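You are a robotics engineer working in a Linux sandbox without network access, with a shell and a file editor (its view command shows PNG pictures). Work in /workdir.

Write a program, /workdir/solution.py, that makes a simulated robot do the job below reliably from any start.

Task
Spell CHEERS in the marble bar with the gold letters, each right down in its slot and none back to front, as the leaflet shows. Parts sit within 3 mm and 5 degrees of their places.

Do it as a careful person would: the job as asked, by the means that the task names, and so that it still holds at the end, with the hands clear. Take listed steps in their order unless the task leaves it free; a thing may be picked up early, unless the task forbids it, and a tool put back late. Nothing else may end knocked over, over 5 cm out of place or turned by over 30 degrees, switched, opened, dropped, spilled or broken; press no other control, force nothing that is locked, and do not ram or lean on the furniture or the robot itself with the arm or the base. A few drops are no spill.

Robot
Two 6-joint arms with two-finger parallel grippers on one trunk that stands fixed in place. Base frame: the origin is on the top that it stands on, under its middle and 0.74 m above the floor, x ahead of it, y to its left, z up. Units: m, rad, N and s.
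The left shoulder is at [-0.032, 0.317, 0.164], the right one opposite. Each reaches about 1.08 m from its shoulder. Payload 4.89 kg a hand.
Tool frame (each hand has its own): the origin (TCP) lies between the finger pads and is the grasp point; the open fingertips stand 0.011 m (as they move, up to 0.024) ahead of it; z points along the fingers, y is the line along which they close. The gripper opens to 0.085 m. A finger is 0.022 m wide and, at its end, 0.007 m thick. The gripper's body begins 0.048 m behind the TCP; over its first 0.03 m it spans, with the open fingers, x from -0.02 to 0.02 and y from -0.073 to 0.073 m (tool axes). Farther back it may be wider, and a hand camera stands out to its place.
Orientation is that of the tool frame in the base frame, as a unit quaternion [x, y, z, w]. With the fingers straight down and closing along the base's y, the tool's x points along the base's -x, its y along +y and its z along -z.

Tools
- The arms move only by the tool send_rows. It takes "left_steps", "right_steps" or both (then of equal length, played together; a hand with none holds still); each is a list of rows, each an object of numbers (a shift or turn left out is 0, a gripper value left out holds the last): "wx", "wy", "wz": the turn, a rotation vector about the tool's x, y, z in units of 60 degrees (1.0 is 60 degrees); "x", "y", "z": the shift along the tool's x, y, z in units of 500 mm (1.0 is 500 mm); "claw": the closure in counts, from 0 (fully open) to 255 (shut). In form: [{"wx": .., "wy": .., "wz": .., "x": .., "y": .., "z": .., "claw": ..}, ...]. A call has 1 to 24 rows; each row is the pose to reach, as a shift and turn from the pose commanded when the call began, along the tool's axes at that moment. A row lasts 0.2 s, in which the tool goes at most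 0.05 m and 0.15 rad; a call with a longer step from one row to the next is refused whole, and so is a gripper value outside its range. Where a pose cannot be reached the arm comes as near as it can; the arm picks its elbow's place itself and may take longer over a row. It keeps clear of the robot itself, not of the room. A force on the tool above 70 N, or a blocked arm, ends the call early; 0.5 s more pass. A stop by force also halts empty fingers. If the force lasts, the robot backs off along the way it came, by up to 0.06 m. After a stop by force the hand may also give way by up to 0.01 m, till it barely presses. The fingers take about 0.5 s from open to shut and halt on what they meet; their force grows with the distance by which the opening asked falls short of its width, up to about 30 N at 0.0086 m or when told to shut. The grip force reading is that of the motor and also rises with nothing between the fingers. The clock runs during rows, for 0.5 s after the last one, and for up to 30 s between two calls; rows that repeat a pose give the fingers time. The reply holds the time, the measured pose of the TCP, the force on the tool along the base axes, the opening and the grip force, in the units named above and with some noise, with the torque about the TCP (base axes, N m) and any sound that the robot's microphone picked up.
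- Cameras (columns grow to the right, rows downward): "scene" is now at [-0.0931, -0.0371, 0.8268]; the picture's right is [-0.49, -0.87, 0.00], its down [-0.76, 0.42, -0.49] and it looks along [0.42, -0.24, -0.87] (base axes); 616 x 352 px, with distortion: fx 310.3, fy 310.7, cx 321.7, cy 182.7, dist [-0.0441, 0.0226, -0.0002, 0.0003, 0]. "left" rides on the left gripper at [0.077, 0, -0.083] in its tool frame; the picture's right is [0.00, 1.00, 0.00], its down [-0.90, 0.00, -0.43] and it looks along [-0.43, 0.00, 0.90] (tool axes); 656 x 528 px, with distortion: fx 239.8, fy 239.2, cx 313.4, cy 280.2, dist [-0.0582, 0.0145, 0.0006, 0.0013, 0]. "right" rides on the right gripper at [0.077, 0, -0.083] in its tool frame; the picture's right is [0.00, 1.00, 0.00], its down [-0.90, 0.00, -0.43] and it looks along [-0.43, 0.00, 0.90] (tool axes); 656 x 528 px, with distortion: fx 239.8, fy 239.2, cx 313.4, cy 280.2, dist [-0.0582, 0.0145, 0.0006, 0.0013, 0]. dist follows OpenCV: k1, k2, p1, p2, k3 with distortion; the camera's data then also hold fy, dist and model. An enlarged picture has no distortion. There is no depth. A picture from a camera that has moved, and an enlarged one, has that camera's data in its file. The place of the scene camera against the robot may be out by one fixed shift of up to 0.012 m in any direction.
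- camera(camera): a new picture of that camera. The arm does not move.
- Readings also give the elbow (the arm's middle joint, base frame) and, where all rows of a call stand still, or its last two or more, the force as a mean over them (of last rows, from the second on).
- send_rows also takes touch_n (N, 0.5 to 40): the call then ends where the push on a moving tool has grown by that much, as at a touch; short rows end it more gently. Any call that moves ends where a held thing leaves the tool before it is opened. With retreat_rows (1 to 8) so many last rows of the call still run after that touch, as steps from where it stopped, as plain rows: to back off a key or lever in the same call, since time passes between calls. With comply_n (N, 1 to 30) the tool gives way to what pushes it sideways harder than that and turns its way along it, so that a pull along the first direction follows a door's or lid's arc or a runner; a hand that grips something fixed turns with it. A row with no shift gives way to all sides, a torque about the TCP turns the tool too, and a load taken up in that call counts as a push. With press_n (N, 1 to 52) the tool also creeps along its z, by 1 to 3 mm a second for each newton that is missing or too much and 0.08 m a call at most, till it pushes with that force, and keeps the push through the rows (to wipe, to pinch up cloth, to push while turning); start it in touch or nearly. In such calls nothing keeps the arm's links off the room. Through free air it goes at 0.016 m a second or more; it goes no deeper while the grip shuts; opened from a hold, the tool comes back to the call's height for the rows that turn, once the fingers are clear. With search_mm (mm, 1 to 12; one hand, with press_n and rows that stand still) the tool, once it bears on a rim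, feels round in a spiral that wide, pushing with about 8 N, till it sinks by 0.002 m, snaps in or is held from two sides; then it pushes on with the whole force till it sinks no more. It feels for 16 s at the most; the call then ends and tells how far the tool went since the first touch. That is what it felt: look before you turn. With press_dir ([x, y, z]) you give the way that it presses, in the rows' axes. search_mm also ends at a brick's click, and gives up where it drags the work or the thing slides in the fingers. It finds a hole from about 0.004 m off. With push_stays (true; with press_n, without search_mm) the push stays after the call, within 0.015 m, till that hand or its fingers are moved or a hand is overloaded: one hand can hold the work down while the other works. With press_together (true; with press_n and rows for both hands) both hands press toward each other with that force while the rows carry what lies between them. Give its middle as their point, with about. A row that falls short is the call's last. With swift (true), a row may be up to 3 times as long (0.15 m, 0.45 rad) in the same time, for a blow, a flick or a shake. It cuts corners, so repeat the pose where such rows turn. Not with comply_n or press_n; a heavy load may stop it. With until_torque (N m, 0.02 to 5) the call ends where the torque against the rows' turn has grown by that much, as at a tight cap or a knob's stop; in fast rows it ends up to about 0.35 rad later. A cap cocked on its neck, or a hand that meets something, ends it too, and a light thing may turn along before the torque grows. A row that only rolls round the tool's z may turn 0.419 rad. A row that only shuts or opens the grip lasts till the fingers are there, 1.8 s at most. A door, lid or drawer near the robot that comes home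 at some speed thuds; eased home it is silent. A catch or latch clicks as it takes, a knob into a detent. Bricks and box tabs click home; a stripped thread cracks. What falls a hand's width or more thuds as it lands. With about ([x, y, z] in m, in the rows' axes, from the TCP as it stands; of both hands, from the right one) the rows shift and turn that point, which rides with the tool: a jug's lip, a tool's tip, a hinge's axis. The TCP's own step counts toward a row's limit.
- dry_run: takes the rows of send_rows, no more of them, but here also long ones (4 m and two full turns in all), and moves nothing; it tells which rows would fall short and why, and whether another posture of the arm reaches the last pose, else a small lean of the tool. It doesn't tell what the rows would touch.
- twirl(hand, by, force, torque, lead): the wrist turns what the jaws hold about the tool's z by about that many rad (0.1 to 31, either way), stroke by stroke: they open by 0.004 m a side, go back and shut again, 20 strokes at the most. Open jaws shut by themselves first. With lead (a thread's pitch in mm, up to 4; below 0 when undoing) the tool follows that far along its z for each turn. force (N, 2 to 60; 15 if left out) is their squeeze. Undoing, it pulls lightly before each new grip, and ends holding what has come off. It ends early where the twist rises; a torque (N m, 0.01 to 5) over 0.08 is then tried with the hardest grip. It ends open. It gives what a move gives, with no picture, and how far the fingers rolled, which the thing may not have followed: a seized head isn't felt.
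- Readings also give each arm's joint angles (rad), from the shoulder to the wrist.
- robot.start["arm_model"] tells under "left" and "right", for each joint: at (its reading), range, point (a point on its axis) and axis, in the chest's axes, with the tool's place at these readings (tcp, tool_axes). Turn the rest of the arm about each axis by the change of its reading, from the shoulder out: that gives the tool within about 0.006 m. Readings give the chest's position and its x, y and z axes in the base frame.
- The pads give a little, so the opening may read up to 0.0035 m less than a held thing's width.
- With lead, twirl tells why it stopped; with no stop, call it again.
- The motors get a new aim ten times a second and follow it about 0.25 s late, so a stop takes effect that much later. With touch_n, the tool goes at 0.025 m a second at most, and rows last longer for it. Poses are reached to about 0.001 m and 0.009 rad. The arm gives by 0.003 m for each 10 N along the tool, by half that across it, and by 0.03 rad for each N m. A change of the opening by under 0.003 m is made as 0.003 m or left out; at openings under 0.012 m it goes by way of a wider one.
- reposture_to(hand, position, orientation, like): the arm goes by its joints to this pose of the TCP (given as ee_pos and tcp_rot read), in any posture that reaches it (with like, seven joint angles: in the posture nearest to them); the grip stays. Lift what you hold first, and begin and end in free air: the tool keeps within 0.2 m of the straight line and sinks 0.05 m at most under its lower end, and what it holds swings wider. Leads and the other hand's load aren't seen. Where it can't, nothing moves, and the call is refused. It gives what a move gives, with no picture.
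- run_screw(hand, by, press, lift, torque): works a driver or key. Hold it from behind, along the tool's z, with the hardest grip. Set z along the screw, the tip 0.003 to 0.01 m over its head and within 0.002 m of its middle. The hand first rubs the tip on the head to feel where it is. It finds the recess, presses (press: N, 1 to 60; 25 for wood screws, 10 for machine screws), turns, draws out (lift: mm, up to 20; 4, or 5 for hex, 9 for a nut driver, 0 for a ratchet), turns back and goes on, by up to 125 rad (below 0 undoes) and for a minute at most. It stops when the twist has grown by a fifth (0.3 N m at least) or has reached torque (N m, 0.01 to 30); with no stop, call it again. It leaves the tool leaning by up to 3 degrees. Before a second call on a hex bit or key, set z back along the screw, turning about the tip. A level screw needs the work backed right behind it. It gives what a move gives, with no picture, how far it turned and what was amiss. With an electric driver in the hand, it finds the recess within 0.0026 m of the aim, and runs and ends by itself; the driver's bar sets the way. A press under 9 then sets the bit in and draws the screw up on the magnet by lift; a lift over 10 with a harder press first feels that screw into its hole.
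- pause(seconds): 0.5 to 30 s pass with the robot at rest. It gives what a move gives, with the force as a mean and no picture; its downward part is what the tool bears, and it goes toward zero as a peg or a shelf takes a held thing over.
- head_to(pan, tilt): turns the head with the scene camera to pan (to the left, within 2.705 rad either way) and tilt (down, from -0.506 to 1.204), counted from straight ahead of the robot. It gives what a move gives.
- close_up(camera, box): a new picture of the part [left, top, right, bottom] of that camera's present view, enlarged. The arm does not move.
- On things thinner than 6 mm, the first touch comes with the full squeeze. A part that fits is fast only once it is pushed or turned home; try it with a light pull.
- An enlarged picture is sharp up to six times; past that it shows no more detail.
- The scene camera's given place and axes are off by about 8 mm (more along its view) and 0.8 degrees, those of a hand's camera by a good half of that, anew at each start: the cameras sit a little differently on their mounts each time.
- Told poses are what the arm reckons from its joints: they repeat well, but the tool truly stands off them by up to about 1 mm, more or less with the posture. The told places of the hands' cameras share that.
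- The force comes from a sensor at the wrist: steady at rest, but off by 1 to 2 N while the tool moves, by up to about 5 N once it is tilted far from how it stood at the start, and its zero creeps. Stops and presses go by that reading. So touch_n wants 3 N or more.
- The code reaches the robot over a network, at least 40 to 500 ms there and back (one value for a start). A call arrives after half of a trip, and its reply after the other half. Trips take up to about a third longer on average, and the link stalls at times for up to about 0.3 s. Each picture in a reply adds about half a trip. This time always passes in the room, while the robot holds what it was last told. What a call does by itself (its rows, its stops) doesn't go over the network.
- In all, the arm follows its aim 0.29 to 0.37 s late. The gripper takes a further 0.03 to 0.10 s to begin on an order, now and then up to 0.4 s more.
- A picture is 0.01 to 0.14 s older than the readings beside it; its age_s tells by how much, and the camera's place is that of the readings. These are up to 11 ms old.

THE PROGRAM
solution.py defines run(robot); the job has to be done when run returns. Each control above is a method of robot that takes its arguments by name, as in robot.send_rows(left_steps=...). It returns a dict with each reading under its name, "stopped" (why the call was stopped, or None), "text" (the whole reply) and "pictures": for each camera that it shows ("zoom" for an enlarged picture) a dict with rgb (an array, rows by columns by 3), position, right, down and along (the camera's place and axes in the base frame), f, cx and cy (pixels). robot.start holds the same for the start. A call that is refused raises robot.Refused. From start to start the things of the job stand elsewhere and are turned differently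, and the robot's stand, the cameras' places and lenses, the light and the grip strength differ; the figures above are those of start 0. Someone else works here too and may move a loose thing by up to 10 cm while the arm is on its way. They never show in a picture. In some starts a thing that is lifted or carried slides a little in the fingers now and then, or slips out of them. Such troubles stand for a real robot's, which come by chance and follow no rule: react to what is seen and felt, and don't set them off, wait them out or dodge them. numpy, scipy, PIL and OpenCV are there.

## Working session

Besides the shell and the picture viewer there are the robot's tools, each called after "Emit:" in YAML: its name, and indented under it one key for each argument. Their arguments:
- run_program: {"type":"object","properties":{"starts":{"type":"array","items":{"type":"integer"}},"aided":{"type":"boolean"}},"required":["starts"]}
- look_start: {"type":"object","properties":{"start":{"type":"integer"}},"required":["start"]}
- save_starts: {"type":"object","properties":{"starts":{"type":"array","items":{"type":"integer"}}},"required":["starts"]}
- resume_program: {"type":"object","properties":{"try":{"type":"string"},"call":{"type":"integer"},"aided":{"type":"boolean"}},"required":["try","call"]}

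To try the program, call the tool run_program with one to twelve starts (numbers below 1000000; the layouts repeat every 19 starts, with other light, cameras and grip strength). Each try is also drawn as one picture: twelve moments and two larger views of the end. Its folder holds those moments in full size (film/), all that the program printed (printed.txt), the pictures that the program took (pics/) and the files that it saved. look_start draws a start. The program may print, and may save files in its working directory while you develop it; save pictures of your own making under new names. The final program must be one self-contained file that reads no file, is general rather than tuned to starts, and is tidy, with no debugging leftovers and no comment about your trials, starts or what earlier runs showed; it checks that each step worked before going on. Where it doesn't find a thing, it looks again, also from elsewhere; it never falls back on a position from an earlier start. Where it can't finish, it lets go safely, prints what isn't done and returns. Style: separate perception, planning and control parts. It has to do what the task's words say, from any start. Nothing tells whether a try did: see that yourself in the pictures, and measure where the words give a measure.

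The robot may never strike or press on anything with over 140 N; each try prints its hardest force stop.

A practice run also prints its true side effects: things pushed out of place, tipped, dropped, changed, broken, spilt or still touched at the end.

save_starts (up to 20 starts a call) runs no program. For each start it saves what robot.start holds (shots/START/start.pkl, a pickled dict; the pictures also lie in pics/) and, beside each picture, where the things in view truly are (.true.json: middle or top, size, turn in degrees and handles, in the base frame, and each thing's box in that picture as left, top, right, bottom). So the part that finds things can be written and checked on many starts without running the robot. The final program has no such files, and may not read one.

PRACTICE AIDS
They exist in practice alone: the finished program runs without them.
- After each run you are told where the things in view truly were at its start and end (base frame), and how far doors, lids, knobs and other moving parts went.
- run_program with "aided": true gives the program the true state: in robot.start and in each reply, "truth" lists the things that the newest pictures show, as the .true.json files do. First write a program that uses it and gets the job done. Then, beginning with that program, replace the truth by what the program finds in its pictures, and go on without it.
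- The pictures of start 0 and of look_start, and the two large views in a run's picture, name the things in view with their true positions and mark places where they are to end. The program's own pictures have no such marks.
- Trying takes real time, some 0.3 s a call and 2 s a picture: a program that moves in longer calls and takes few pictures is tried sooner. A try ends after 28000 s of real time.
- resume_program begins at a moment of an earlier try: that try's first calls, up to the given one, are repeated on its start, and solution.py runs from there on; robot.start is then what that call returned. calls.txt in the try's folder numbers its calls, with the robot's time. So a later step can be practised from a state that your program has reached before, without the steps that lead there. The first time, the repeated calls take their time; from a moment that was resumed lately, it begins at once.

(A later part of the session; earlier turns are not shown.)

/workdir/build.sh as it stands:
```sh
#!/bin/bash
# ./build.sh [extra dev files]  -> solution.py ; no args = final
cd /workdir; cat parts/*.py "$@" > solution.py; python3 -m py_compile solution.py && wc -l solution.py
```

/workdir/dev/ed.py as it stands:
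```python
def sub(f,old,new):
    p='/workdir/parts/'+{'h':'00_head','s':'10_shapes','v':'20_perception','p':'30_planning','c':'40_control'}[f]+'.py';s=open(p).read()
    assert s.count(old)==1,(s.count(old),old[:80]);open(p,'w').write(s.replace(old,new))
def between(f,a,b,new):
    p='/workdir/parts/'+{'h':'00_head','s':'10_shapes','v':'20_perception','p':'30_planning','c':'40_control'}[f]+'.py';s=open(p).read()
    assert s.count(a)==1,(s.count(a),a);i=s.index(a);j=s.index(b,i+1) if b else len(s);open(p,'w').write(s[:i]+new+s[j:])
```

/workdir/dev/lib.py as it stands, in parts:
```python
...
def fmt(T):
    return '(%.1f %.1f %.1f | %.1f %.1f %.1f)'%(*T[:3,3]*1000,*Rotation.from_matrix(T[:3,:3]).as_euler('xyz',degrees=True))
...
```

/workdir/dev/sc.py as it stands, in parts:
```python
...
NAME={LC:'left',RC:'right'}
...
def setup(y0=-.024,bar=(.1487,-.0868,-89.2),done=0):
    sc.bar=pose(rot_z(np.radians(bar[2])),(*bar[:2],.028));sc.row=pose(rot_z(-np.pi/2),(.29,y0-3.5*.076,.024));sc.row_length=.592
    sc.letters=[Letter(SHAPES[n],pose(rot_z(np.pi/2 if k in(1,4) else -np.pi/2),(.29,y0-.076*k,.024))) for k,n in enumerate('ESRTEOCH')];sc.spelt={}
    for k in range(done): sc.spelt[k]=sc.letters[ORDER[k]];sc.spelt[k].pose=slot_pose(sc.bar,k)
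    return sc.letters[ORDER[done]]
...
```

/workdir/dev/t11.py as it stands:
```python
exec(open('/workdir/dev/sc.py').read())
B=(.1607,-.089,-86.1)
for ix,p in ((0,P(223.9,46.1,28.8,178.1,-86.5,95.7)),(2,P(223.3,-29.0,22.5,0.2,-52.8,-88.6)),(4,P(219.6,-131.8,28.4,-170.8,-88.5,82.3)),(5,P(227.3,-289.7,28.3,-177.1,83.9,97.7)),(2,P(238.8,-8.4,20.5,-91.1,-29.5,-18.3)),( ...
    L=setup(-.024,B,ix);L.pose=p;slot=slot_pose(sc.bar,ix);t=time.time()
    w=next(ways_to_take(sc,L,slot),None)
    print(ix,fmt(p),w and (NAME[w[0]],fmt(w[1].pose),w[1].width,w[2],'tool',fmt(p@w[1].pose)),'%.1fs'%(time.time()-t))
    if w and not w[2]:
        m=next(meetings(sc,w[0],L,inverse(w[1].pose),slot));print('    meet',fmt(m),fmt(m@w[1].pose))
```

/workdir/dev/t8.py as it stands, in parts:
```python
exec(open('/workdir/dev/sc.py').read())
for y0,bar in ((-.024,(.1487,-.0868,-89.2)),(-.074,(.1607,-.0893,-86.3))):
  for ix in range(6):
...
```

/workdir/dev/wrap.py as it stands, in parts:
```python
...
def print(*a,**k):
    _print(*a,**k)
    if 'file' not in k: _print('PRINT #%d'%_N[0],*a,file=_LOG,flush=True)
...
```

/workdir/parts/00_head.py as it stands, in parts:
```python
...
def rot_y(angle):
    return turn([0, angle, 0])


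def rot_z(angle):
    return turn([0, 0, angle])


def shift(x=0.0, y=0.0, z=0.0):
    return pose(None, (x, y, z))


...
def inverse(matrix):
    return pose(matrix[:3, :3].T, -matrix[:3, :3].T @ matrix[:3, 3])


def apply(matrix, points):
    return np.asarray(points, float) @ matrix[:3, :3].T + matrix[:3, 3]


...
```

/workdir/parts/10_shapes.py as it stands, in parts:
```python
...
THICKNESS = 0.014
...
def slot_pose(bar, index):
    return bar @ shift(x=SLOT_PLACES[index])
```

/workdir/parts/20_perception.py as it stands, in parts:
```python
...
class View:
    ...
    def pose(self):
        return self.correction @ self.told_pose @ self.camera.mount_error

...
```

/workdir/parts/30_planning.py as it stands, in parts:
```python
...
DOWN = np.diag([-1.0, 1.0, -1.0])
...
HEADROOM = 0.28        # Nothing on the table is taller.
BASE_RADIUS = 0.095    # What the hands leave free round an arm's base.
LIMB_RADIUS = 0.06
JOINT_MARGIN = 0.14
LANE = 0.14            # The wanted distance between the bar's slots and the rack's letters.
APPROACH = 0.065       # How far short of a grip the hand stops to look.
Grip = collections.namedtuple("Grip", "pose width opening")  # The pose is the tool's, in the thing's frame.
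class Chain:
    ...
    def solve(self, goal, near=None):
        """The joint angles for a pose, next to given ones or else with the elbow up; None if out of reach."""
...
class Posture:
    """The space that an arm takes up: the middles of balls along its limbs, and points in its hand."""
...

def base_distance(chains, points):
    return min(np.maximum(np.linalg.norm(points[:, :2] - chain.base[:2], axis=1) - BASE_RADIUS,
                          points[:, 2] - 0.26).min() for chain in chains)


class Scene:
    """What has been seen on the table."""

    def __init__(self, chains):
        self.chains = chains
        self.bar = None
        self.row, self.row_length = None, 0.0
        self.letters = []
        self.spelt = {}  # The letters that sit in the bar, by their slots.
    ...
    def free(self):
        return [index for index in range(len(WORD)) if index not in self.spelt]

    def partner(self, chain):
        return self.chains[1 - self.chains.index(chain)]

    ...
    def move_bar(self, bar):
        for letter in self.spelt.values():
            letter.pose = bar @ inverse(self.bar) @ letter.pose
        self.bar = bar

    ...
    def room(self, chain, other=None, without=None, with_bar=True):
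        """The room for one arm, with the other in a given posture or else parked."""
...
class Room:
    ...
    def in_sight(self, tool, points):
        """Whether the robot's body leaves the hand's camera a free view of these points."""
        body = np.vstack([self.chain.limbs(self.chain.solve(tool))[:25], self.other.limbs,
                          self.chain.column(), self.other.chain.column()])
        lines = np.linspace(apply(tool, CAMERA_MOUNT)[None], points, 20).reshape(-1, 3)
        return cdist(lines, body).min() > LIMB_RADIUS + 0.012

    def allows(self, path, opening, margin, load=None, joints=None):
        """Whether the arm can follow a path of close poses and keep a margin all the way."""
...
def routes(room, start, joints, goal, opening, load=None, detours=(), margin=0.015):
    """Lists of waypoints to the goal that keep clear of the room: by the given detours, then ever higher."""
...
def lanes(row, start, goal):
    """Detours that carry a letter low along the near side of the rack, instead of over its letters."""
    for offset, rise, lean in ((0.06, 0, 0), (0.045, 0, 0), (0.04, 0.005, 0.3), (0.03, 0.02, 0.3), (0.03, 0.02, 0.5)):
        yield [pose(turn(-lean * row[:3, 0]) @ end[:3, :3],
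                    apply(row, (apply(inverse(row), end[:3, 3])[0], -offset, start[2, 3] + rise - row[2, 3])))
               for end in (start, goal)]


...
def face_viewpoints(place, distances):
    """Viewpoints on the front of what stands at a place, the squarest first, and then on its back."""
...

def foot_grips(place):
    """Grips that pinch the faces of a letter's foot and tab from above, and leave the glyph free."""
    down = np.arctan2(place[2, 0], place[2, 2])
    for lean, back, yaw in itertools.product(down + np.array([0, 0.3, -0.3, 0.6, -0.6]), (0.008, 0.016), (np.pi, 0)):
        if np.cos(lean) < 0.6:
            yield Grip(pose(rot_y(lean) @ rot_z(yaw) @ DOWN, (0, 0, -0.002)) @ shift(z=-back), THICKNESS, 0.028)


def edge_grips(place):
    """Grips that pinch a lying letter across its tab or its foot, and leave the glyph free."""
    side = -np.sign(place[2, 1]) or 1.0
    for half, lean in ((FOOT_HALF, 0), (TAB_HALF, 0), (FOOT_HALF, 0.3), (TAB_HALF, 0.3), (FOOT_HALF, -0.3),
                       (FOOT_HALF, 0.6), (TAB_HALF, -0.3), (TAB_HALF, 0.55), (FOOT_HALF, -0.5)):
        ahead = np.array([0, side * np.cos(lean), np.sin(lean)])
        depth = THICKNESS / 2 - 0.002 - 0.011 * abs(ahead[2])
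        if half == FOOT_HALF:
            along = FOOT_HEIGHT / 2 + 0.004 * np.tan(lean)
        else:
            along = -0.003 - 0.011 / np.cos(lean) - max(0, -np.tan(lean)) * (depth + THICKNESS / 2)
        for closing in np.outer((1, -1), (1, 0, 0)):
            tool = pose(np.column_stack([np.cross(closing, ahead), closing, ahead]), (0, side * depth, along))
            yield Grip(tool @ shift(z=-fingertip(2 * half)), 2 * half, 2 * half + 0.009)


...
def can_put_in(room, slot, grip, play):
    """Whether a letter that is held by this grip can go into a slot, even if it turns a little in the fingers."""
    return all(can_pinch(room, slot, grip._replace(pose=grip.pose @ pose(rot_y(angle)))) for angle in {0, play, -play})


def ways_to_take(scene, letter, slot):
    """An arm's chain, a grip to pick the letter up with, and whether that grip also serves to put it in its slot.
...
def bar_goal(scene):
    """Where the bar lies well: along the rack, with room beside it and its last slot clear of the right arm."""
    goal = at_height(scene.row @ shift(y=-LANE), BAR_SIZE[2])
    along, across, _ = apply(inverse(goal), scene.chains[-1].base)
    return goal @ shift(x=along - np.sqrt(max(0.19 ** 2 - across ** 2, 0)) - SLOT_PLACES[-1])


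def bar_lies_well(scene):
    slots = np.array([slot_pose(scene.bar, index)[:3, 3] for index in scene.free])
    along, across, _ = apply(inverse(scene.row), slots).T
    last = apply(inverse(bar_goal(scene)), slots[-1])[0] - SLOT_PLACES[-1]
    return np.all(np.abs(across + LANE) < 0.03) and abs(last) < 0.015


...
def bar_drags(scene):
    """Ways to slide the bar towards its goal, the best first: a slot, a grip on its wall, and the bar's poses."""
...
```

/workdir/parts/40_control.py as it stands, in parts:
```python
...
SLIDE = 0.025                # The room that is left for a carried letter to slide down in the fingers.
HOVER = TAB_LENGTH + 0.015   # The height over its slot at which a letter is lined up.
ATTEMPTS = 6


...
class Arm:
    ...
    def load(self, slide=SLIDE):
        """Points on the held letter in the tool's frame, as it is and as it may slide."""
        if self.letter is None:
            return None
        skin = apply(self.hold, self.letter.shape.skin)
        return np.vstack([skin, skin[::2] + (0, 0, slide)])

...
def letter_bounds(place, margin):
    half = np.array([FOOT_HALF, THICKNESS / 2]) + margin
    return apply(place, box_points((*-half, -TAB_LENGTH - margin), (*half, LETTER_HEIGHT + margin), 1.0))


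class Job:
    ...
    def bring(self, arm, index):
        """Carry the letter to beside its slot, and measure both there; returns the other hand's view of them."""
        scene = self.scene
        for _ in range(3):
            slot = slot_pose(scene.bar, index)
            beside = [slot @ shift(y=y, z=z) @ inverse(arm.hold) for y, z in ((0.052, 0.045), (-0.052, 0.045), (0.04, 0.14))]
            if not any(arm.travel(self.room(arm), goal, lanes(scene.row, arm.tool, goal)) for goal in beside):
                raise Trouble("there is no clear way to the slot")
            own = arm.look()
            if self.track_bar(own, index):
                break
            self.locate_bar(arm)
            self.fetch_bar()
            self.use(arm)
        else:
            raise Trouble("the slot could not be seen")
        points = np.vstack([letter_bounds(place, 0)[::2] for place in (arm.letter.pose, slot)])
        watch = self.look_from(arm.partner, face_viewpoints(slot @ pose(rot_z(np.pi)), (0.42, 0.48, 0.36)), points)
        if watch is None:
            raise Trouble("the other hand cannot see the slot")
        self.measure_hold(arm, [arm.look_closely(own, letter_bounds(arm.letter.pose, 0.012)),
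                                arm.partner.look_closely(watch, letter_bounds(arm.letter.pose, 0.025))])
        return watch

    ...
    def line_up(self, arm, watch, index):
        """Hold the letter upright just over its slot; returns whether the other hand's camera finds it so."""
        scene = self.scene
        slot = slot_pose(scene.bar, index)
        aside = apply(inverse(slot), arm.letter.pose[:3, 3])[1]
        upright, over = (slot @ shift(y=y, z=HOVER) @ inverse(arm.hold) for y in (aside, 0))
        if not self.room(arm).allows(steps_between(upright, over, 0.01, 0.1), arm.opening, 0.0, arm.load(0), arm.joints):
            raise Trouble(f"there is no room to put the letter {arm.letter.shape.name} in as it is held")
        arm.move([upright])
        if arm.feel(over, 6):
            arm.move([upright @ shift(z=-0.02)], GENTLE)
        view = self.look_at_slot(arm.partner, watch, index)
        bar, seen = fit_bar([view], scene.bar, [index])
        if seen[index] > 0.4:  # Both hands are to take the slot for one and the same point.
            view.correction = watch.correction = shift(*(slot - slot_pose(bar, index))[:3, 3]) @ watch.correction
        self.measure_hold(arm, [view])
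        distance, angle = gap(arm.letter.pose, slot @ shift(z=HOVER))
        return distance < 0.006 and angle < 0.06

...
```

Emit:
run_program:
  starts: [6,3]
  aided: true

```text
start 6: the program ran to its end; ended at 32 s after 71 calls; force stops 0; side effects: none; picture: runs/017_start6/film.png
truly, at the start (base frame, m): marble bar middle [0.177, -0.266, 0.014], turned -92.0 degrees; c-shaped letter middle [0.29, -0.48, 0.054], turned -90.0 degrees; h-shaped letter middle [0.29, -0.556, 0.055], turned -90.0 degrees; e-shaped letter middle [0.29, -0.024, 0.055], turned -90.0 degrees; e-shaped letter middle [0.29, -0.328, 0.055], turned 90.0 degrees; r-shaped letter middle [0.29, -0.176, 0.055], turned -90.0 degrees; s-shaped letter middle [0.29, -0.1, 0.054], turned 90.0 degrees; sign leaflet middle [0.526, -0.33, 0.133], turned -106.0 degrees; t-shaped letter middle [0.29, -0.252, 0.055], turned -90.0 degrees
truly, at the end (base frame, m): marble bar middle [0.177, -0.266, 0.014], turned -92.0 degrees; c-shaped letter middle [0.29, -0.48, 0.054], turned -90.0 degrees; h-shaped letter middle [0.29, -0.556, 0.055], turned -90.0 degrees; e-shaped letter middle [0.29, -0.024, 0.055], turned -90.0 degrees; e-shaped letter middle [0.29, -0.328, 0.055], turned 90.0 degrees; r-shaped letter middle [0.29, -0.176, 0.055], turned -90.0 degrees; s-shaped letter middle [0.29, -0.1, 0.054], turned 90.0 degrees; t-shaped letter middle [0.29, -0.252, 0.055], turned -90.0 degrees; flute bowl middle [0.24, 0.202, 0.076], turned -90.0 degrees; flute leaflet middle [0.539, 0.47, 0.133], turned -90.0 degrees; flute bowl middle [0.285, 0.274, 0.076], turned -90.0 degrees
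True
True
1.6 0.09 .......
1.6 0.105 .......
1.6 0.12 .......
1.6 0.135 .......
True
-1.6 0.09 x......
-1.6 0.105 .......
-1.6 0.12 .......
-1.6 0.135 .......

start 3: the program ran to its end; ended at 33 s after 71 calls; force stops 0; side effects: none; picture: runs/017_start3/film.png
truly, at the start (base frame, m): marble bar middle [0.193, -0.301, 0.014], turned -85.0 degrees; c-shaped letter middle [0.29, -0.48, 0.054], turned -90.0 degrees; h-shaped letter middle [0.29, -0.556, 0.055], turned -90.0 degrees; e-shaped letter middle [0.29, -0.024, 0.055], turned -90.0 degrees; e-shaped letter middle [0.29, -0.328, 0.055], turned 90.0 degrees; r-shaped letter middle [0.29, -0.176, 0.055], turned -90.0 degrees; s-shaped letter middle [0.29, -0.1, 0.054], turned 90.0 degrees; sign leaflet middle [0.484, -0.246, 0.133], turned -77.0 degrees; t-shaped letter middle [0.29, -0.252, 0.055], turned -90.0 degrees; flute bowl middle [0.24, 0.202, 0.076], turned -90.0 degrees; flute bowl middle [0.285, 0.274, 0.076], turned -90.0 degrees
truly, at the end (base frame, m): marble bar middle [0.193, -0.301, 0.014], turned -85.0 degrees; c-shaped letter middle [0.29, -0.48, 0.054], turned -90.0 degrees; h-shaped letter middle [0.29, -0.556, 0.055], turned -90.0 degrees; e-shaped letter middle [0.29, -0.024, 0.055], turned -90.0 degrees; e-shaped letter middle [0.29, -0.328, 0.055], turned 90.0 degrees; r-shaped letter middle [0.29, -0.176, 0.055], turned -90.0 degrees; s-shaped letter middle [0.29, -0.1, 0.054], turned 90.0 degrees; t-shaped letter middle [0.29, -0.252, 0.055], turned -90.0 degrees; flute bowl middle [0.24, 0.202, 0.076], turned -90.0 degrees; flute leaflet middle [0.539, 0.47, 0.133], turned -90.0 degrees; sign leaflet middle [0.484, -0.246, 0.133], turned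 -77.0 degrees; flute bowl middle [0.285, 0.274, 0.076], turned -90.0 degrees; flute bowl middle [0.195, 0.276, 0.076], turned -90.0 degrees
True
True
1.6 0.09 ...B...
1.6 0.105 .......
1.6 0.12 .......
1.6 0.135 .......
True
-1.6 0.09 x......
-1.6 0.105 .......
-1.6 0.12 .......
-1.6 0.135 .......
```

```bash
cd /workdir && ls runs/017_start6/film runs/017_start3/film | head -40; python3 - <<'E'
import cv2,numpy as np
a=cv2.imread('runs/017_start6/film.png');b=cv2.imread('runs/017_start3/film.png');print(a.shape)
h=a.shape[0]
cv2.imwrite('m1.png',np.vstack([a[int(h*.58):],b[int(h*.58):]]))
E
```

```text
runs/017_start3/film:
00_0s.png
01_6s.png
02_6s.png
03_13s.png
04_13s.png
05_18s.png
06_18s.png
07_26s.png
08_26s.png
09_31s.png
10_31s.png
11_33s.png

runs/017_start6/film:
00_0s.png
01_6s.png
02_6s.png
03_13s.png
04_13s.png
05_18s.png
06_18s.png
07_25s.png
08_25s.png
09_30s.png
10_30s.png
11_32s.png
(1000, 1280, 3)
```

View /workdir/m1.png

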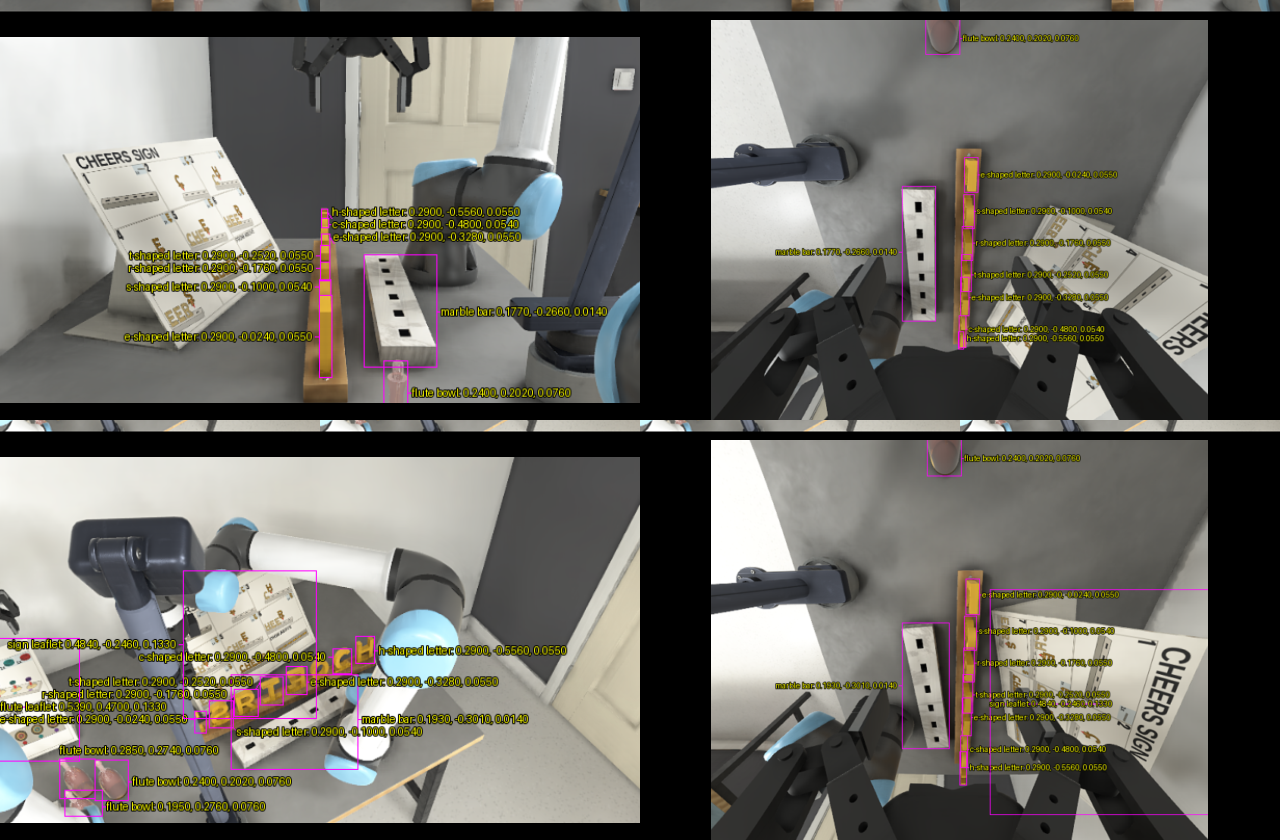

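```bash
cd /workdir && cat > dev/e1.py <<'E'
exec(open('/workdir/dev/ed.py').read())
sub('p','LANE = 0.14            #','LANE = 0.165           #')
sub('p','''BASE_RADIUS = 0.095    # What the hands leave free round an arm's base.
''','''BASE_RADIUS = 0.095    # What the hands leave free round an arm's base,
TRUNK_RADIUS = 0.065   # and round the foot of the trunk.
''')
between('p','def base_distance(','class Scene','''def base_distance(chains, points):
    """How near the points come to the arms' bases and the trunk's foot."""
    posts = [(chain.base, BASE_RADIUS, 0.26) for chain in chains] + [(np.zeros(3), TRUNK_RADIUS, 0.1)]
    return min(np.maximum(np.linalg.norm(points[:, :2] - middle[:2], axis=1) - radius, points[:, 2] - top).min()
               for middle, radius, top in posts)


''')
sub('p','((0.06, 0, 0), (0.045, 0, 0), (0.04, 0.005, 0.3),','((0.07, 0, 0), (0.05, 0, 0), (0.04, 0.005, 0.3),')
between('p','def foot_grips(','def edge_grips(','''def foot_grips(place):
    """Grips that pinch the faces of a letter's foot from above, and leave its top free."""
    down = np.arctan2(place[2, 0], place[2, 2])
    for back, lean in itertools.product((0.008, 0.02, 0.034), down + np.array([0, 0.3, -0.3, 0.6, -0.6, 0.9, -0.9])):
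        if np.cos(lean) < 0.6:
            middle = (back * np.sin(lean), 0, 0.001) if abs(np.sin(lean)) > 0.7 else (0, 0, -min(back, 0.014))
            for yaw in (np.pi, 0):
                yield Grip(pose(rot_y(lean) @ rot_z(yaw) @ DOWN, middle), THICKNESS, 0.026)


''')
E
python3 dev/e1.py; sed -i 's/(.1487,-.0868,-89.2)/(.128,-.078,-88.5)/; s/(.1607,-.0893,-86.3)/(.138,-.08,-86)/' dev/t8.py; python3 dev/t8.py | cut -c1-80;  sed -i 's/B=(.1607,-.089,-86.1)/B=(.135,-.08,-86.5)/' dev/t11.py; python3 dev/t11.py
cat > dev/t12.py <<'E'
exec(open('/workdir/dev/sc.py').read())
for s in range(19):
    T=json.load(open('shots/%d/pics/000_left.true.json'%s));T=T if isinstance(T,list) else T.get('things')
    T2=json.load(open('shots/%d/pics/000_scene.true.json'%s));T+=T2 if isinstance(T2,list) else T2.get('things')
    b=[t for t in T if 'marble' in t['name']]
    if not b: continue
    b=b[0];setup(-.074 if s in(4,12) else -.024,(*b['centre'][:2],b['yaw']));out=''
    for it in range(4):
        if bar_lies_well(sc): break
        for ch,(ix,g,ps) in itertools.product(sc.chains,bar_drags(sc)):
            if sc.room(ch,with_bar=False).allows([p@g.pose for p in [ps[0]@shift(z=APPROACH),*ps]],g.opening,.003): break
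        sc.move_bar(ps[-1]);out+=' %s%d %s'%(NAME[ch][0],ix,fmt(sc.bar))
    print(s,b['centre'],b['yaw'],out)
E
python3 dev/t12.py
```

```text
C right (-12.0 0.0 56.0 | 180.0 0.0 -0.0) 250,-468,137 250,100,137 0.1s
   watch 0 (326.0 92.2 348.3 | 180.0 48.7 1.5) 10 0.0s
H right (-12.0 0.0 56.0 | 180.0 0.0 -0.0) 250,-544,137 250,34,137 0.1s
   watch 0 (327.7 26.3 348.3 | 180.0 48.7 1.5) 9 0.0s
E right (0.0 0.0 56.0 | 180.0 0.0 -0.0) 220,-24,132 220,-44,132 0.0s
   watch 0 (329.4 -39.7 348.3 | 180.0 48.7 1.5) 9 0.0s
E right (0.0 0.0 56.0 | 180.0 0.0 -0.0) 250,-328,137 250,-110,137 0.1s
   watch 0 (331.2 -105.7 348.3 | 180.0 48.7 1.5) 9 0.0s
R right (0.0 0.0 56.0 | 180.0 -11.5 -0.0) 220,-176,132 220,-176,132 0.1s
   watch 0 (332.9 -171.7 348.3 | 180.0 48.7 1.5) 9 0.0s
S right (0.0 0.0 56.0 | 180.0 -22.9 -0.0) 220,-100,132 220,-242,132 0.2s
   watch 2 (289.6 -238.8 308.7 | 180.0 48.7 1.5) 9 0.1s
C right (-12.0 0.0 56.0 | 180.0 22.9 0.0) None 0.1s
   watch 0 (328.4 98.7 348.3 | 180.0 48.7 4.0) 10 0.0s
H right (-12.0 0.0 56.0 | 180.0 0.0 -0.0) 250,-594,137 250,34,137 0.1s
   watch 0 (333.0 32.9 348.3 | 180.0 48.7 4.0) 9 0.0s
E right (0.0 0.0 56.0 | 180.0 0.0 -0.0) 220,-74,132 220,-43,132 0.0s
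   watch 0 (337.6 -33.0 348.3 | 180.0 48.7 4.0) 9 0.0s
E right (0.0 0.0 56.0 | 180.0 0.0 -0.0) 250,-378,137 250,-109,137 0.1s
   watch 0 (342.2 -98.8 348.3 | 180.0 48.7 4.0) 9 0.0s
R right (0.0 0.0 56.0 | 180.0 -11.5 -0.0) 220,-226,132 220,-175,132 0.1s
   watch 0 (346.8 -164.6 348.3 | 180.0 48.7 4.0) 9 0.0s
S right (0.0 0.0 56.0 | 180.0 -22.9 -0.0) 220,-150,132 220,-241,132 0.2s
   watch 0 (351.4 -230.5 348.3 | 180.0 48.7 4.0) 9 0.0s
0 (223.9 46.1 28.8 | 178.1 -86.5 95.7) ('left', '(8.0 0.0 1.0 | 0.0 86.5 -180.0)', 0.014, False, 'tool', '(223.8 47.6 36.7 | -179.9 -0.0 -86.2)') 0.5s
    meet (230.0 -98.2 169.4 | 0.0 -46.7 90.0) (230.0 -93.5 175.9 | 180.0 46.7 90.0)
2 (223.3 -29.0 22.5 | 0.2 -52.8 -88.6) ('right', '(0.0 0.0 56.0 | 180.0 22.9 0.0)', 0.014, True, 'tool', '(222.0 15.6 56.4 | -179.9 -29.9 -88.5)') 0.1s
4 (219.6 -131.8 28.4 | -170.8 -88.5 82.3) ('left', '(34.0 0.0 1.0 | 0.0 88.5 -180.0)', 0.014, False, 'tool', '(219.7 -129.9 62.4 | 179.8 0.0 -88.5)') 2.7s
    meet (230.0 -100.8 167.0 | 0.0 -40.0 90.0) (230.0 -75.4 189.6 | 180.0 51.5 90.0)
5 (227.3 -289.7 28.3 | -177.1 83.9 97.7) ('left', '(-7.9 0.0 1.0 | 180.0 78.9 180.0)', 0.014, False, 'tool', '(227.5 -291.5 36.0 | -179.7 -17.2 94.7)') 1.0s
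    meet (230.0 -96.8 171.1 | 0.0 50.9 -90.0) (230.0 -92.6 177.8 | 180.0 28.0 90.0)
2 (238.8 -8.4 20.5 | -91.1 -29.5 -18.3) ('left', '(0.0 -20.8 -28.2 | 0.0 -58.5 -90.0)', 0.024, False, 'tool', '(220.1 -31.5 39.1 | 146.7 -26.1 87.8)') 0.6s
    meet (230.0 -93.9 225.3 | -60.8 0.0 180.0) (230.0 -59.1 229.7 | 180.0 -60.8 -90.0)
2 (224.0 -51.0 18.0 | 0.0 0.0 -89.0) ('right', '(0.0 0.0 56.0 | 180.0 0.0 -0.0)', 0.014, True, 'tool', '(224.0 -51.0 74.0 | 180.0 0.0 -89.0)') 0.0s
5 (227.4 -280.8 17.8 | 0.0 0.0 -87.4) ('right', '(0.0 0.0 56.0 | 180.0 -22.9 -0.0)', 0.014, True, 'tool', '(227.4 -280.8 73.8 | -180.0 -22.9 -87.4)') 0.1s
0 [0.196, -0.313, 0.014] -91.0  l0 (151.9 -74.4 28.0 | 0.0 0.0 -80.6) l5 (127.6 -76.6 28.0 | 0.0 0.0 -90.9)
1 [0.201, -0.301, 0.014] -82.0  l0 (158.2 -73.2 28.0 | 0.0 0.0 -78.4) l5 (128.2 -76.6 28.0 | 0.0 0.0 -91.1)
2 [0.179, -0.249, 0.014] -92.0  l0 (146.9 -75.1 28.0 | 0.0 0.0 -82.4) l5 (127.2 -76.6 28.0 | 0.0 0.0 -90.8)
3 [0.193, -0.301, 0.014] -85.0  l0 (152.4 -74.3 28.0 | 0.0 0.0 -80.4) l5 (127.7 -76.6 28.0 | 0.0 0.0 -90.9)
4 [0.2, -0.347, 0.014] -92.0  l0 (152.0 -74.4 28.0 | 0.0 0.0 -80.6) l5 (127.6 -76.6 28.0 | 0.0 0.0 -90.9)
5 [0.203, -0.253, 0.014] -87.0  l0 (158.4 -73.2 28.0 | 0.0 0.0 -78.3) l5 (128.2 -76.6 28.0 | 0.0 0.0 -91.1)
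6 [0.177, -0.266, 0.014] -92.0  l0 (145.7 -75.3 28.0 | 0.0 0.0 -82.8) l5 (127.0 -76.6 28.0 | 0.0 0.0 -90.7)
7 [0.185, -0.338, 0.014] -84.0  l0 (147.8 -75.0 28.0 | 0.0 0.0 -82.1) l5 (127.2 -76.6 28.0 | 0.0 0.0 -90.8)
8 [0.176, -0.261, 0.014] -91.0  l0 (145.7 -75.3 28.0 | 0.0 0.0 -82.8) l5 (127.0 -76.6 28.0 | 0.0 0.0 -90.7)
9 [0.211, -0.251, 0.014] -85.0  l0 (164.8 -71.7 28.0 | 0.0 0.0 -76.0) l5 (128.8 -76.6 28.0 | 0.0 0.0 -91.3)
10 [0.205, -0.273, 0.014] -96.0  l0 (155.4 -73.8 28.0 | 0.0 0.0 -79.4) l5 (127.9 -76.6 28.0 | 0.0 0.0 -91.0)
11 [0.21, -0.33, 0.014] -86.0  l0 (157.0 -73.5 28.0 | 0.0 0.0 -78.8) l5 (128.1 -76.6 28.0 | 0.0 0.0 -91.1)
12 [0.193, -0.357, 0.014] -100.0  l0 (152.9 -74.2 28.0 | 0.0 0.0 -80.3) l5 (127.7 -76.6 28.0 | 0.0 0.0 -90.9)
13 [0.223, -0.279, 0.014] -89.0  l2 (133.0 -75.6 28.0 | 0.0 0.0 -76.0) l5 (111.4 -77.2 28.0 | 0.0 0.0 -85.3)
14 [0.202, -0.313, 0.014] -89.0  l0 (154.4 -74.0 28.0 | 0.0 0.0 -79.7) l5 (127.9 -76.6 28.0 | 0.0 0.0 -91.0)
15 [0.184, -0.243, 0.014] -81.0  l3 (125.3 -76.6 28.0 | 0.0 0.0 -90.4)
16 [0.185, -0.313, 0.014] -89.0  l0 (148.1 -75.0 28.0 | 0.0 0.0 -82.0) l5 (127.3 -76.6 28.0 | 0.0 0.0 -90.8)
17 [0.217, -0.308, 0.014] -89.0  l0 (160.2 -72.8 28.0 | 0.0 0.0 -77.7) l5 (128.4 -76.6 28.0 | 0.0 0.0 -91.2)
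18 [0.204, -0.272, 0.014] -88.0  l0 (157.4 -73.4 28.0 | 0.0 0.0 -78.7) l5 (128.1 -76.6 28.0 | 0.0 0.0 -91.1)
```

```bash
cd /workdir && cat > dev/e1.py <<'E'
exec(open('/workdir/dev/ed.py').read())
sub('p','np.sqrt(max(0.19 ** 2 - across ** 2, 0))','np.sqrt(max(0.18 ** 2 - across ** 2, 0))')
sub('p','np.abs(across + LANE) < 0.03) and abs(last) < 0.015','np.abs(across + LANE) < 0.025) and abs(last) < 0.01')
E
python3 dev/e1.py; cat > dev/t8.py <<'E'
exec(open('/workdir/dev/sc.py').read())
for y0,bar,ixs in ((-.024,(.127,-.087,-90.8),range(6)),(-.074,(.127,-.087,-90.8),range(6)),(-.074,(.135,-.078,-90),(0,5)),(-.074,(.115,-.096,-86),(0,4,5)),(-.074,(.115,-.096,-94),(0,4,5))):
  print(y0,bar)
  for ix in ixs:
    L=setup(y0,bar,ix);slot=slot_pose(sc.bar,ix);t=time.time()
    ch,g,_=next(ways_to_take(sc,L,slot));room=sc.room(ch,without=L);hold=inverse(g.pose)
    start=shift(z=.052)@L.pose@g.pose;goal=slot@shift(y=.052,z=.045)@g.pose
    skin=apply(hold,L.shape.skin);load=np.vstack([skin,skin[::2]+(0,0,SLIDE)])
    w=next(routes(room,start,ch.solve(start),goal,.014,load,lanes(sc.row,start,goal)),None)
    print(' ',L.shape.name,NAME[ch],fmt(g.pose)[18:],can_put_in(room,slot,g,.25),w and ' '.join('%.0f,%.0f,%.0f'%tuple(p[:3,3]*1000) for p in [w[0],w[-2]]),end='')
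    L.pose=goal@hold;oc=sc.partner(ch);r2=sc.room(oc,Posture(ch,ch.solve(goal),goal,.014));t=time.time()
    pts=np.vstack([letter_bounds(p,0)[::2] for p in (L.pose,slot)])
    for k,v in enumerate(face_viewpoints(slot@pose(rot_z(np.pi)),(.42,.48,.36))):
        if r2.allows([v],.03,.012) and r2.in_sight(v,pts):
            w=next(routes(r2,oc.parked.tool,oc.solve(oc.parked.tool),v,.03),None)
            if w:
                r3=sc.room(ch,Posture(oc,oc.solve(v),v,.03),L)
                print('   watch',k,can_put_in(r3,slot,g,0),can_put_in(r3,slot,g,.25));break
    else: print('   NO WATCH')
E
python3 dev/t8.py
```

```text
-0.024 (0.127, -0.087, -90.8)
  C right 180.0 0.0 -0.0) True 250,-468,137 250,89,137   watch 0 True True
  H right 180.0 0.0 -0.0) True 250,-544,137 250,23,137   watch 0 True True
  E right 0.0 0.0 -0.0) True 220,-24,132 220,-55,132   watch 0 True True
  E right 0.0 0.0 -0.0) True 250,-328,137 250,-121,137   watch 0 True True
  R right 0.0 -11.5 -0.0) True 220,-176,132 220,-187,132   watch 0 True True
  S right 0.0 -22.9 -0.0) True 220,-100,132 220,-253,132   watch 2 True False
-0.074 (0.127, -0.087, -90.8)
  C right 180.0 22.9 0.0) True 250,-518,137 250,89,137   watch 0 True True
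  H right 180.0 0.0 -0.0) True 250,-594,137 250,23,137   watch 0 True True
  E right 0.0 0.0 -0.0) True 220,-74,132 220,-55,132   watch 0 True True
  E right 0.0 0.0 -0.0) True 250,-378,137 250,-121,137   watch 0 True True
  R right 0.0 -11.5 -0.0) True 220,-226,132 220,-187,132   watch 0 True True
  S right 0.0 -22.9 -0.0) True 220,-150,132 220,-253,132   watch 2 True False
-0.074 (0.135, -0.078, -90)
  C right 180.0 22.9 0.0) True None   watch 0 True True
  S right 0.0 -22.9 -0.0) True 220,-150,132 220,-243,132   watch 36 True True
-0.074 (0.115, -0.096, -86)
  C right 180.0 11.5 -0.0) True 250,-518,137 250,84,137   watch 0 True True
  R right 0.0 -11.5 -0.0) True 220,-226,132 220,-191,132   watch 0 True True
  S right 0.0 -22.9 -0.0) False 220,-150,132 220,-257,132   watch 0 True False
-0.074 (0.115, -0.096, -94)
  C right 180.0 22.9 0.0) True 250,-518,137 250,77,137   watch 0 True True
  R right 0.0 -11.5 -0.0) True 220,-226,132 220,-198,132   watch 0 True True
  S right 0.0 -22.9 -0.0) False 220,-150,132 220,-264,132   watch 2 True False
```

```bash
cd /workdir && cat > dev/e1.py <<'E'
exec(open('/workdir/dev/ed.py').read())
sub('c','''            beside = [slot @ shift(y=y, z=z) @ inverse(arm.hold) for y, z in ((0.052, 0.045), (-0.052, 0.045), (0.04, 0.14))]
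''','''            beside = [slot @ shift(*offset) @ inverse(arm.hold) for offset in BESIDE]
''')
sub('c','''ATTEMPTS = 6
''','''BESIDE = ((0, 0.056, 0.045), (0.04, 0.056, 0.045), (0, 0.075, 0.045), (0, 0.04, 0.14))  # Where it waits before that.
ATTEMPTS = 6
''')
sub('c','''        aside = apply(inverse(slot), arm.letter.pose[:3, 3])[1]
        upright, over = (slot @ shift(y=y, z=HOVER) @ inverse(arm.hold) for y in (aside, 0))
''','''        aside = apply(inverse(slot), arm.letter.pose[:3, 3])[:2]
        upright, over = (slot @ shift(*offset, HOVER) @ inverse(arm.hold) for offset in (aside, (0, 0)))
''')
E
python3 dev/e1.py; ./build.sh dev/wrap.py
```

```text
1741 solution.py
```

Emit:
run_program:
  starts: [6,13,4,16]
  aided: true

```text
start 6: the program ran to its end; ended at 516 s after 311 calls; force stops 0; side effects: none; picture: runs/018_start6/film.png
truly, at the start (base frame, m): marble bar middle [0.177, -0.266, 0.014], turned -92.0 degrees; c-shaped letter middle [0.29, -0.48, 0.054], turned -90.0 degrees; h-shaped letter middle [0.29, -0.556, 0.055], turned -90.0 degrees; e-shaped letter middle [0.29, -0.024, 0.055], turned -90.0 degrees; e-shaped letter middle [0.29, -0.328, 0.055], turned 90.0 degrees; r-shaped letter middle [0.29, -0.176, 0.055], turned -90.0 degrees; s-shaped letter middle [0.29, -0.1, 0.054], turned 90.0 degrees; sign leaflet middle [0.526, -0.33, 0.133], turned -106.0 degrees; t-shaped letter middle [0.29, -0.252, 0.055], turned -90.0 degrees
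truly, at the end (base frame, m): marble bar middle [0.124, -0.086, 0.014], turned -89.0 degrees; c-shaped letter middle [0.121, 0.079, 0.058], turned -89.0 degrees; h-shaped letter middle [0.122, 0.013, 0.059], turned -90.0 degrees; e-shaped letter middle [0.123, -0.053, 0.059], turned -89.0 degrees; e-shaped letter middle [0.124, -0.119, 0.059], turned -89.0 degrees; r-shaped letter middle [0.125, -0.185, 0.059], turned -89.0 degrees; s-shaped letter middle [0.126, -0.251, 0.058], turned -89.0 degrees; sign leaflet middle [0.526, -0.33, 0.133], turned -106.0 degrees; t-shaped letter middle [0.29, -0.252, 0.055], turned -90.0 degrees; flute leaflet middle [0.539, 0.47, 0.133], turned -90.0 degrees; flute bowl middle [0.285, 0.274, 0.076], turned -90.0 degrees; o-shaped letter middle [0.29, -0.404, 0.054], turned -90.0 degrees; flute bowl middle [0.24, 0.202, 0.076], turned -90.0 degrees; flute bowl middle [0.195, 0.276, 0.076], turned -90.0 degrees

start 13: the program ran to its end; ended at 916 s after 572 calls; force stops 0; side effects: none; picture: runs/018_start13/film.png
truly, at the start (base frame, m): marble bar middle [0.223, -0.279, 0.014], turned -89.0 degrees; c-shaped letter middle [0.29, -0.48, 0.054], turned -90.0 degrees; h-shaped letter middle [0.29, -0.556, 0.055], turned -90.0 degrees; e-shaped letter middle [0.29, -0.024, 0.055], turned -90.0 degrees; e-shaped letter middle [0.29, -0.328, 0.055], turned 90.0 degrees; r-shaped letter middle [0.29, -0.176, 0.055], turned -90.0 degrees; s-shaped letter middle [0.29, -0.1, 0.054], turned 90.0 degrees; o-shaped letter middle [0.29, -0.404, 0.054], turned -90.0 degrees; sign leaflet middle [0.569, -0.179, 0.133], turned -103.0 degrees; t-shaped letter middle [0.29, -0.252, 0.055], turned -90.0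 degrees
truly, at the end (base frame, m): marble bar middle [0.107, -0.088, 0.014], turned -83.0 degrees; c-shaped letter middle [0.088, 0.076, 0.058], turned -84.0 degrees; h-shaped letter middle [0.096, 0.01, 0.059], turned 97.0 degrees; e-shaped letter middle [0.103, -0.055, 0.059], turned -83.0 degrees; e-shaped letter middle [0.111, -0.121, 0.059], turned -83.0 degrees; r-shaped letter middle [0.118, -0.187, 0.059], turned -84.0 degrees; s-shaped letter middle [0.126, -0.252, 0.058], turned -83.0 degrees; sign leaflet middle [0.569, -0.179, 0.133], turned -103.0 degrees; t-shaped letter middle [0.29, -0.252, 0.055], turned -90.0 degrees; flute leaflet middle [0.539, 0.47, 0.133], turned -90.0 degrees; flute bowl middle [0.285, 0.274, 0.076], turned -90.0 degrees; flute bowl middle [0.24, 0.202, 0.076], turned -90.0 degrees; o-shaped letter middle [0.29, -0.404, 0.054], turned -90.0 degrees; flute bowl middle [0.195, 0.276, 0.076], turned -90.0 degrees
Trouble: the letter H slipped out of the fingers.

start 4: the program ran to its end; ended at 482 s after 310 calls; force stops 0; side effects: none; picture: runs/018_start4/film.png
truly, at the start (base frame, m): marble bar middle [0.2, -0.347, 0.014], turned -92.0 degrees; c-shaped letter middle [0.29, -0.53, 0.054], turned -90.0 degrees; h-shaped letter middle [0.29, -0.606, 0.055], turned -90.0 degrees; e-shaped letter middle [0.29, -0.074, 0.055], turned -90.0 degrees; e-shaped letter middle [0.29, -0.378, 0.055], turned 90.0 degrees; r-shaped letter middle [0.29, -0.226, 0.055], turned -90.0 degrees; s-shaped letter middle [0.29, -0.15, 0.054], turned 90.0 degrees; t-shaped letter middle [0.29, -0.302, 0.055], turned -90.0 degrees; flute bowl middle [0.24, 0.152, 0.076], turned -90.0 degrees; flute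 bowl middle [0.285, 0.224, 0.076], turned -90.0 degrees; sign leaflet middle [0.508, -0.461, 0.133], turned -97.0 degrees
truly, at the end (base frame, m): marble bar middle [0.124, -0.085, 0.014], turned -89.0 degrees; c-shaped letter middle [0.122, 0.08, 0.058], turned -90.0 degrees; h-shaped letter middle [0.122, 0.014, 0.059], turned -89.0 degrees; e-shaped letter middle [0.124, -0.052, 0.059], turned -89.0 degrees; e-shaped letter middle [0.125, -0.118, 0.059], turned -89.0 degrees; r-shaped letter middle [0.125, -0.184, 0.059], turned -89.0 degrees; s-shaped letter middle [0.126, -0.25, 0.058], turned -88.0 degrees; flute leaflet middle [0.539, 0.42, 0.133], turned -90.0 degrees; t-shaped letter middle [0.29, -0.302, 0.055], turned -90.0 degrees; flute bowl middle [0.285, 0.224, 0.076], turned -90.0 degrees; sign leaflet middle [0.508, -0.461, 0.133], turned -97.0 degrees; flute bowl middle [0.24, 0.152, 0.076], turned -90.0 degrees; flute bowl middle [0.195, 0.226, 0.076], turned -90.0 degrees; o-shaped letter middle [0.29, -0.454, 0.054], turned -90.0 degrees

start 16: the program ran to its end; ended at 844 s after 415 calls; force stops 1, the hardest at 70 N; side effects: none; picture: runs/018_start16/film.png
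truly, at the start (base frame, m): marble bar middle [0.185, -0.313, 0.014], turned -89.0 degrees; c-shaped letter middle [0.29, -0.48, 0.054], turned -90.0 degrees; h-shaped letter middle [0.29, -0.556, 0.055], turned -90.0 degrees; e-shaped letter middle [0.29, -0.024, 0.055], turned -90.0 degrees; e-shaped letter middle [0.29, -0.328, 0.055], turned 90.0 degrees; r-shaped letter middle [0.29, -0.176, 0.055], turned -90.0 degrees; s-shaped letter middle [0.29, -0.1, 0.054], turned 90.0 degrees; t-shaped letter middle [0.29, -0.252, 0.055], turned -90.0 degrees; flute bowl middle [0.24, 0.202, 0.076], turned -90.0 degrees; flute bowl middle [0.285, 0.274, 0.076], turned -90.0 degrees
truly, at the end (base frame, m): marble bar middle [0.123, -0.086, 0.014], turned -89.0 degrees; c-shaped letter middle [0.199, 0.116, 0.007], turned 146.0 degrees; h-shaped letter middle [0.122, 0.012, 0.059], turned -90.0 degrees; e-shaped letter middle [0.123, -0.053, 0.059], turned -90.0 degrees; e-shaped letter middle [0.124, -0.119, 0.059], turned -90.0 degrees; r-shaped letter middle [0.124, -0.185, 0.059], turned -90.0 degrees; s-shaped letter middle [0.125, -0.251, 0.058], turned -90.0 degrees; flute leaflet middle [0.539, 0.47, 0.133], turned -90.0 degrees; t-shaped letter middle [0.29, -0.252, 0.055], turned -90.0 degrees; sign leaflet middle [0.584, -0.396, 0.133], turned -96.0 degrees; flute bowl middle [0.285, 0.274, 0.076], turned -90.0 degrees; o-shaped letter middle [0.29, -0.404, 0.054], turned -90.0 degrees; flute bowl middle [0.24, 0.202, 0.076], turned -90.0 degrees; flute bowl middle [0.195, 0.276, 0.076], turned -90.0 degrees
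Trouble: the letter C slipped out of the fingers.
Trouble: no hand can get at the letter C.
Trouble: no hand can get at the letter C.
Trouble: no hand can get at the letter C.
Trouble: no hand can get at the letter C.
Trouble: no hand can get at the letter C.
Trouble: the letter S does not sit well.
Trouble: the right arm has no clear way to its parking place.
Not done: the letter C is not in slot 1.
Not done: the letter S is not in slot 6.
```

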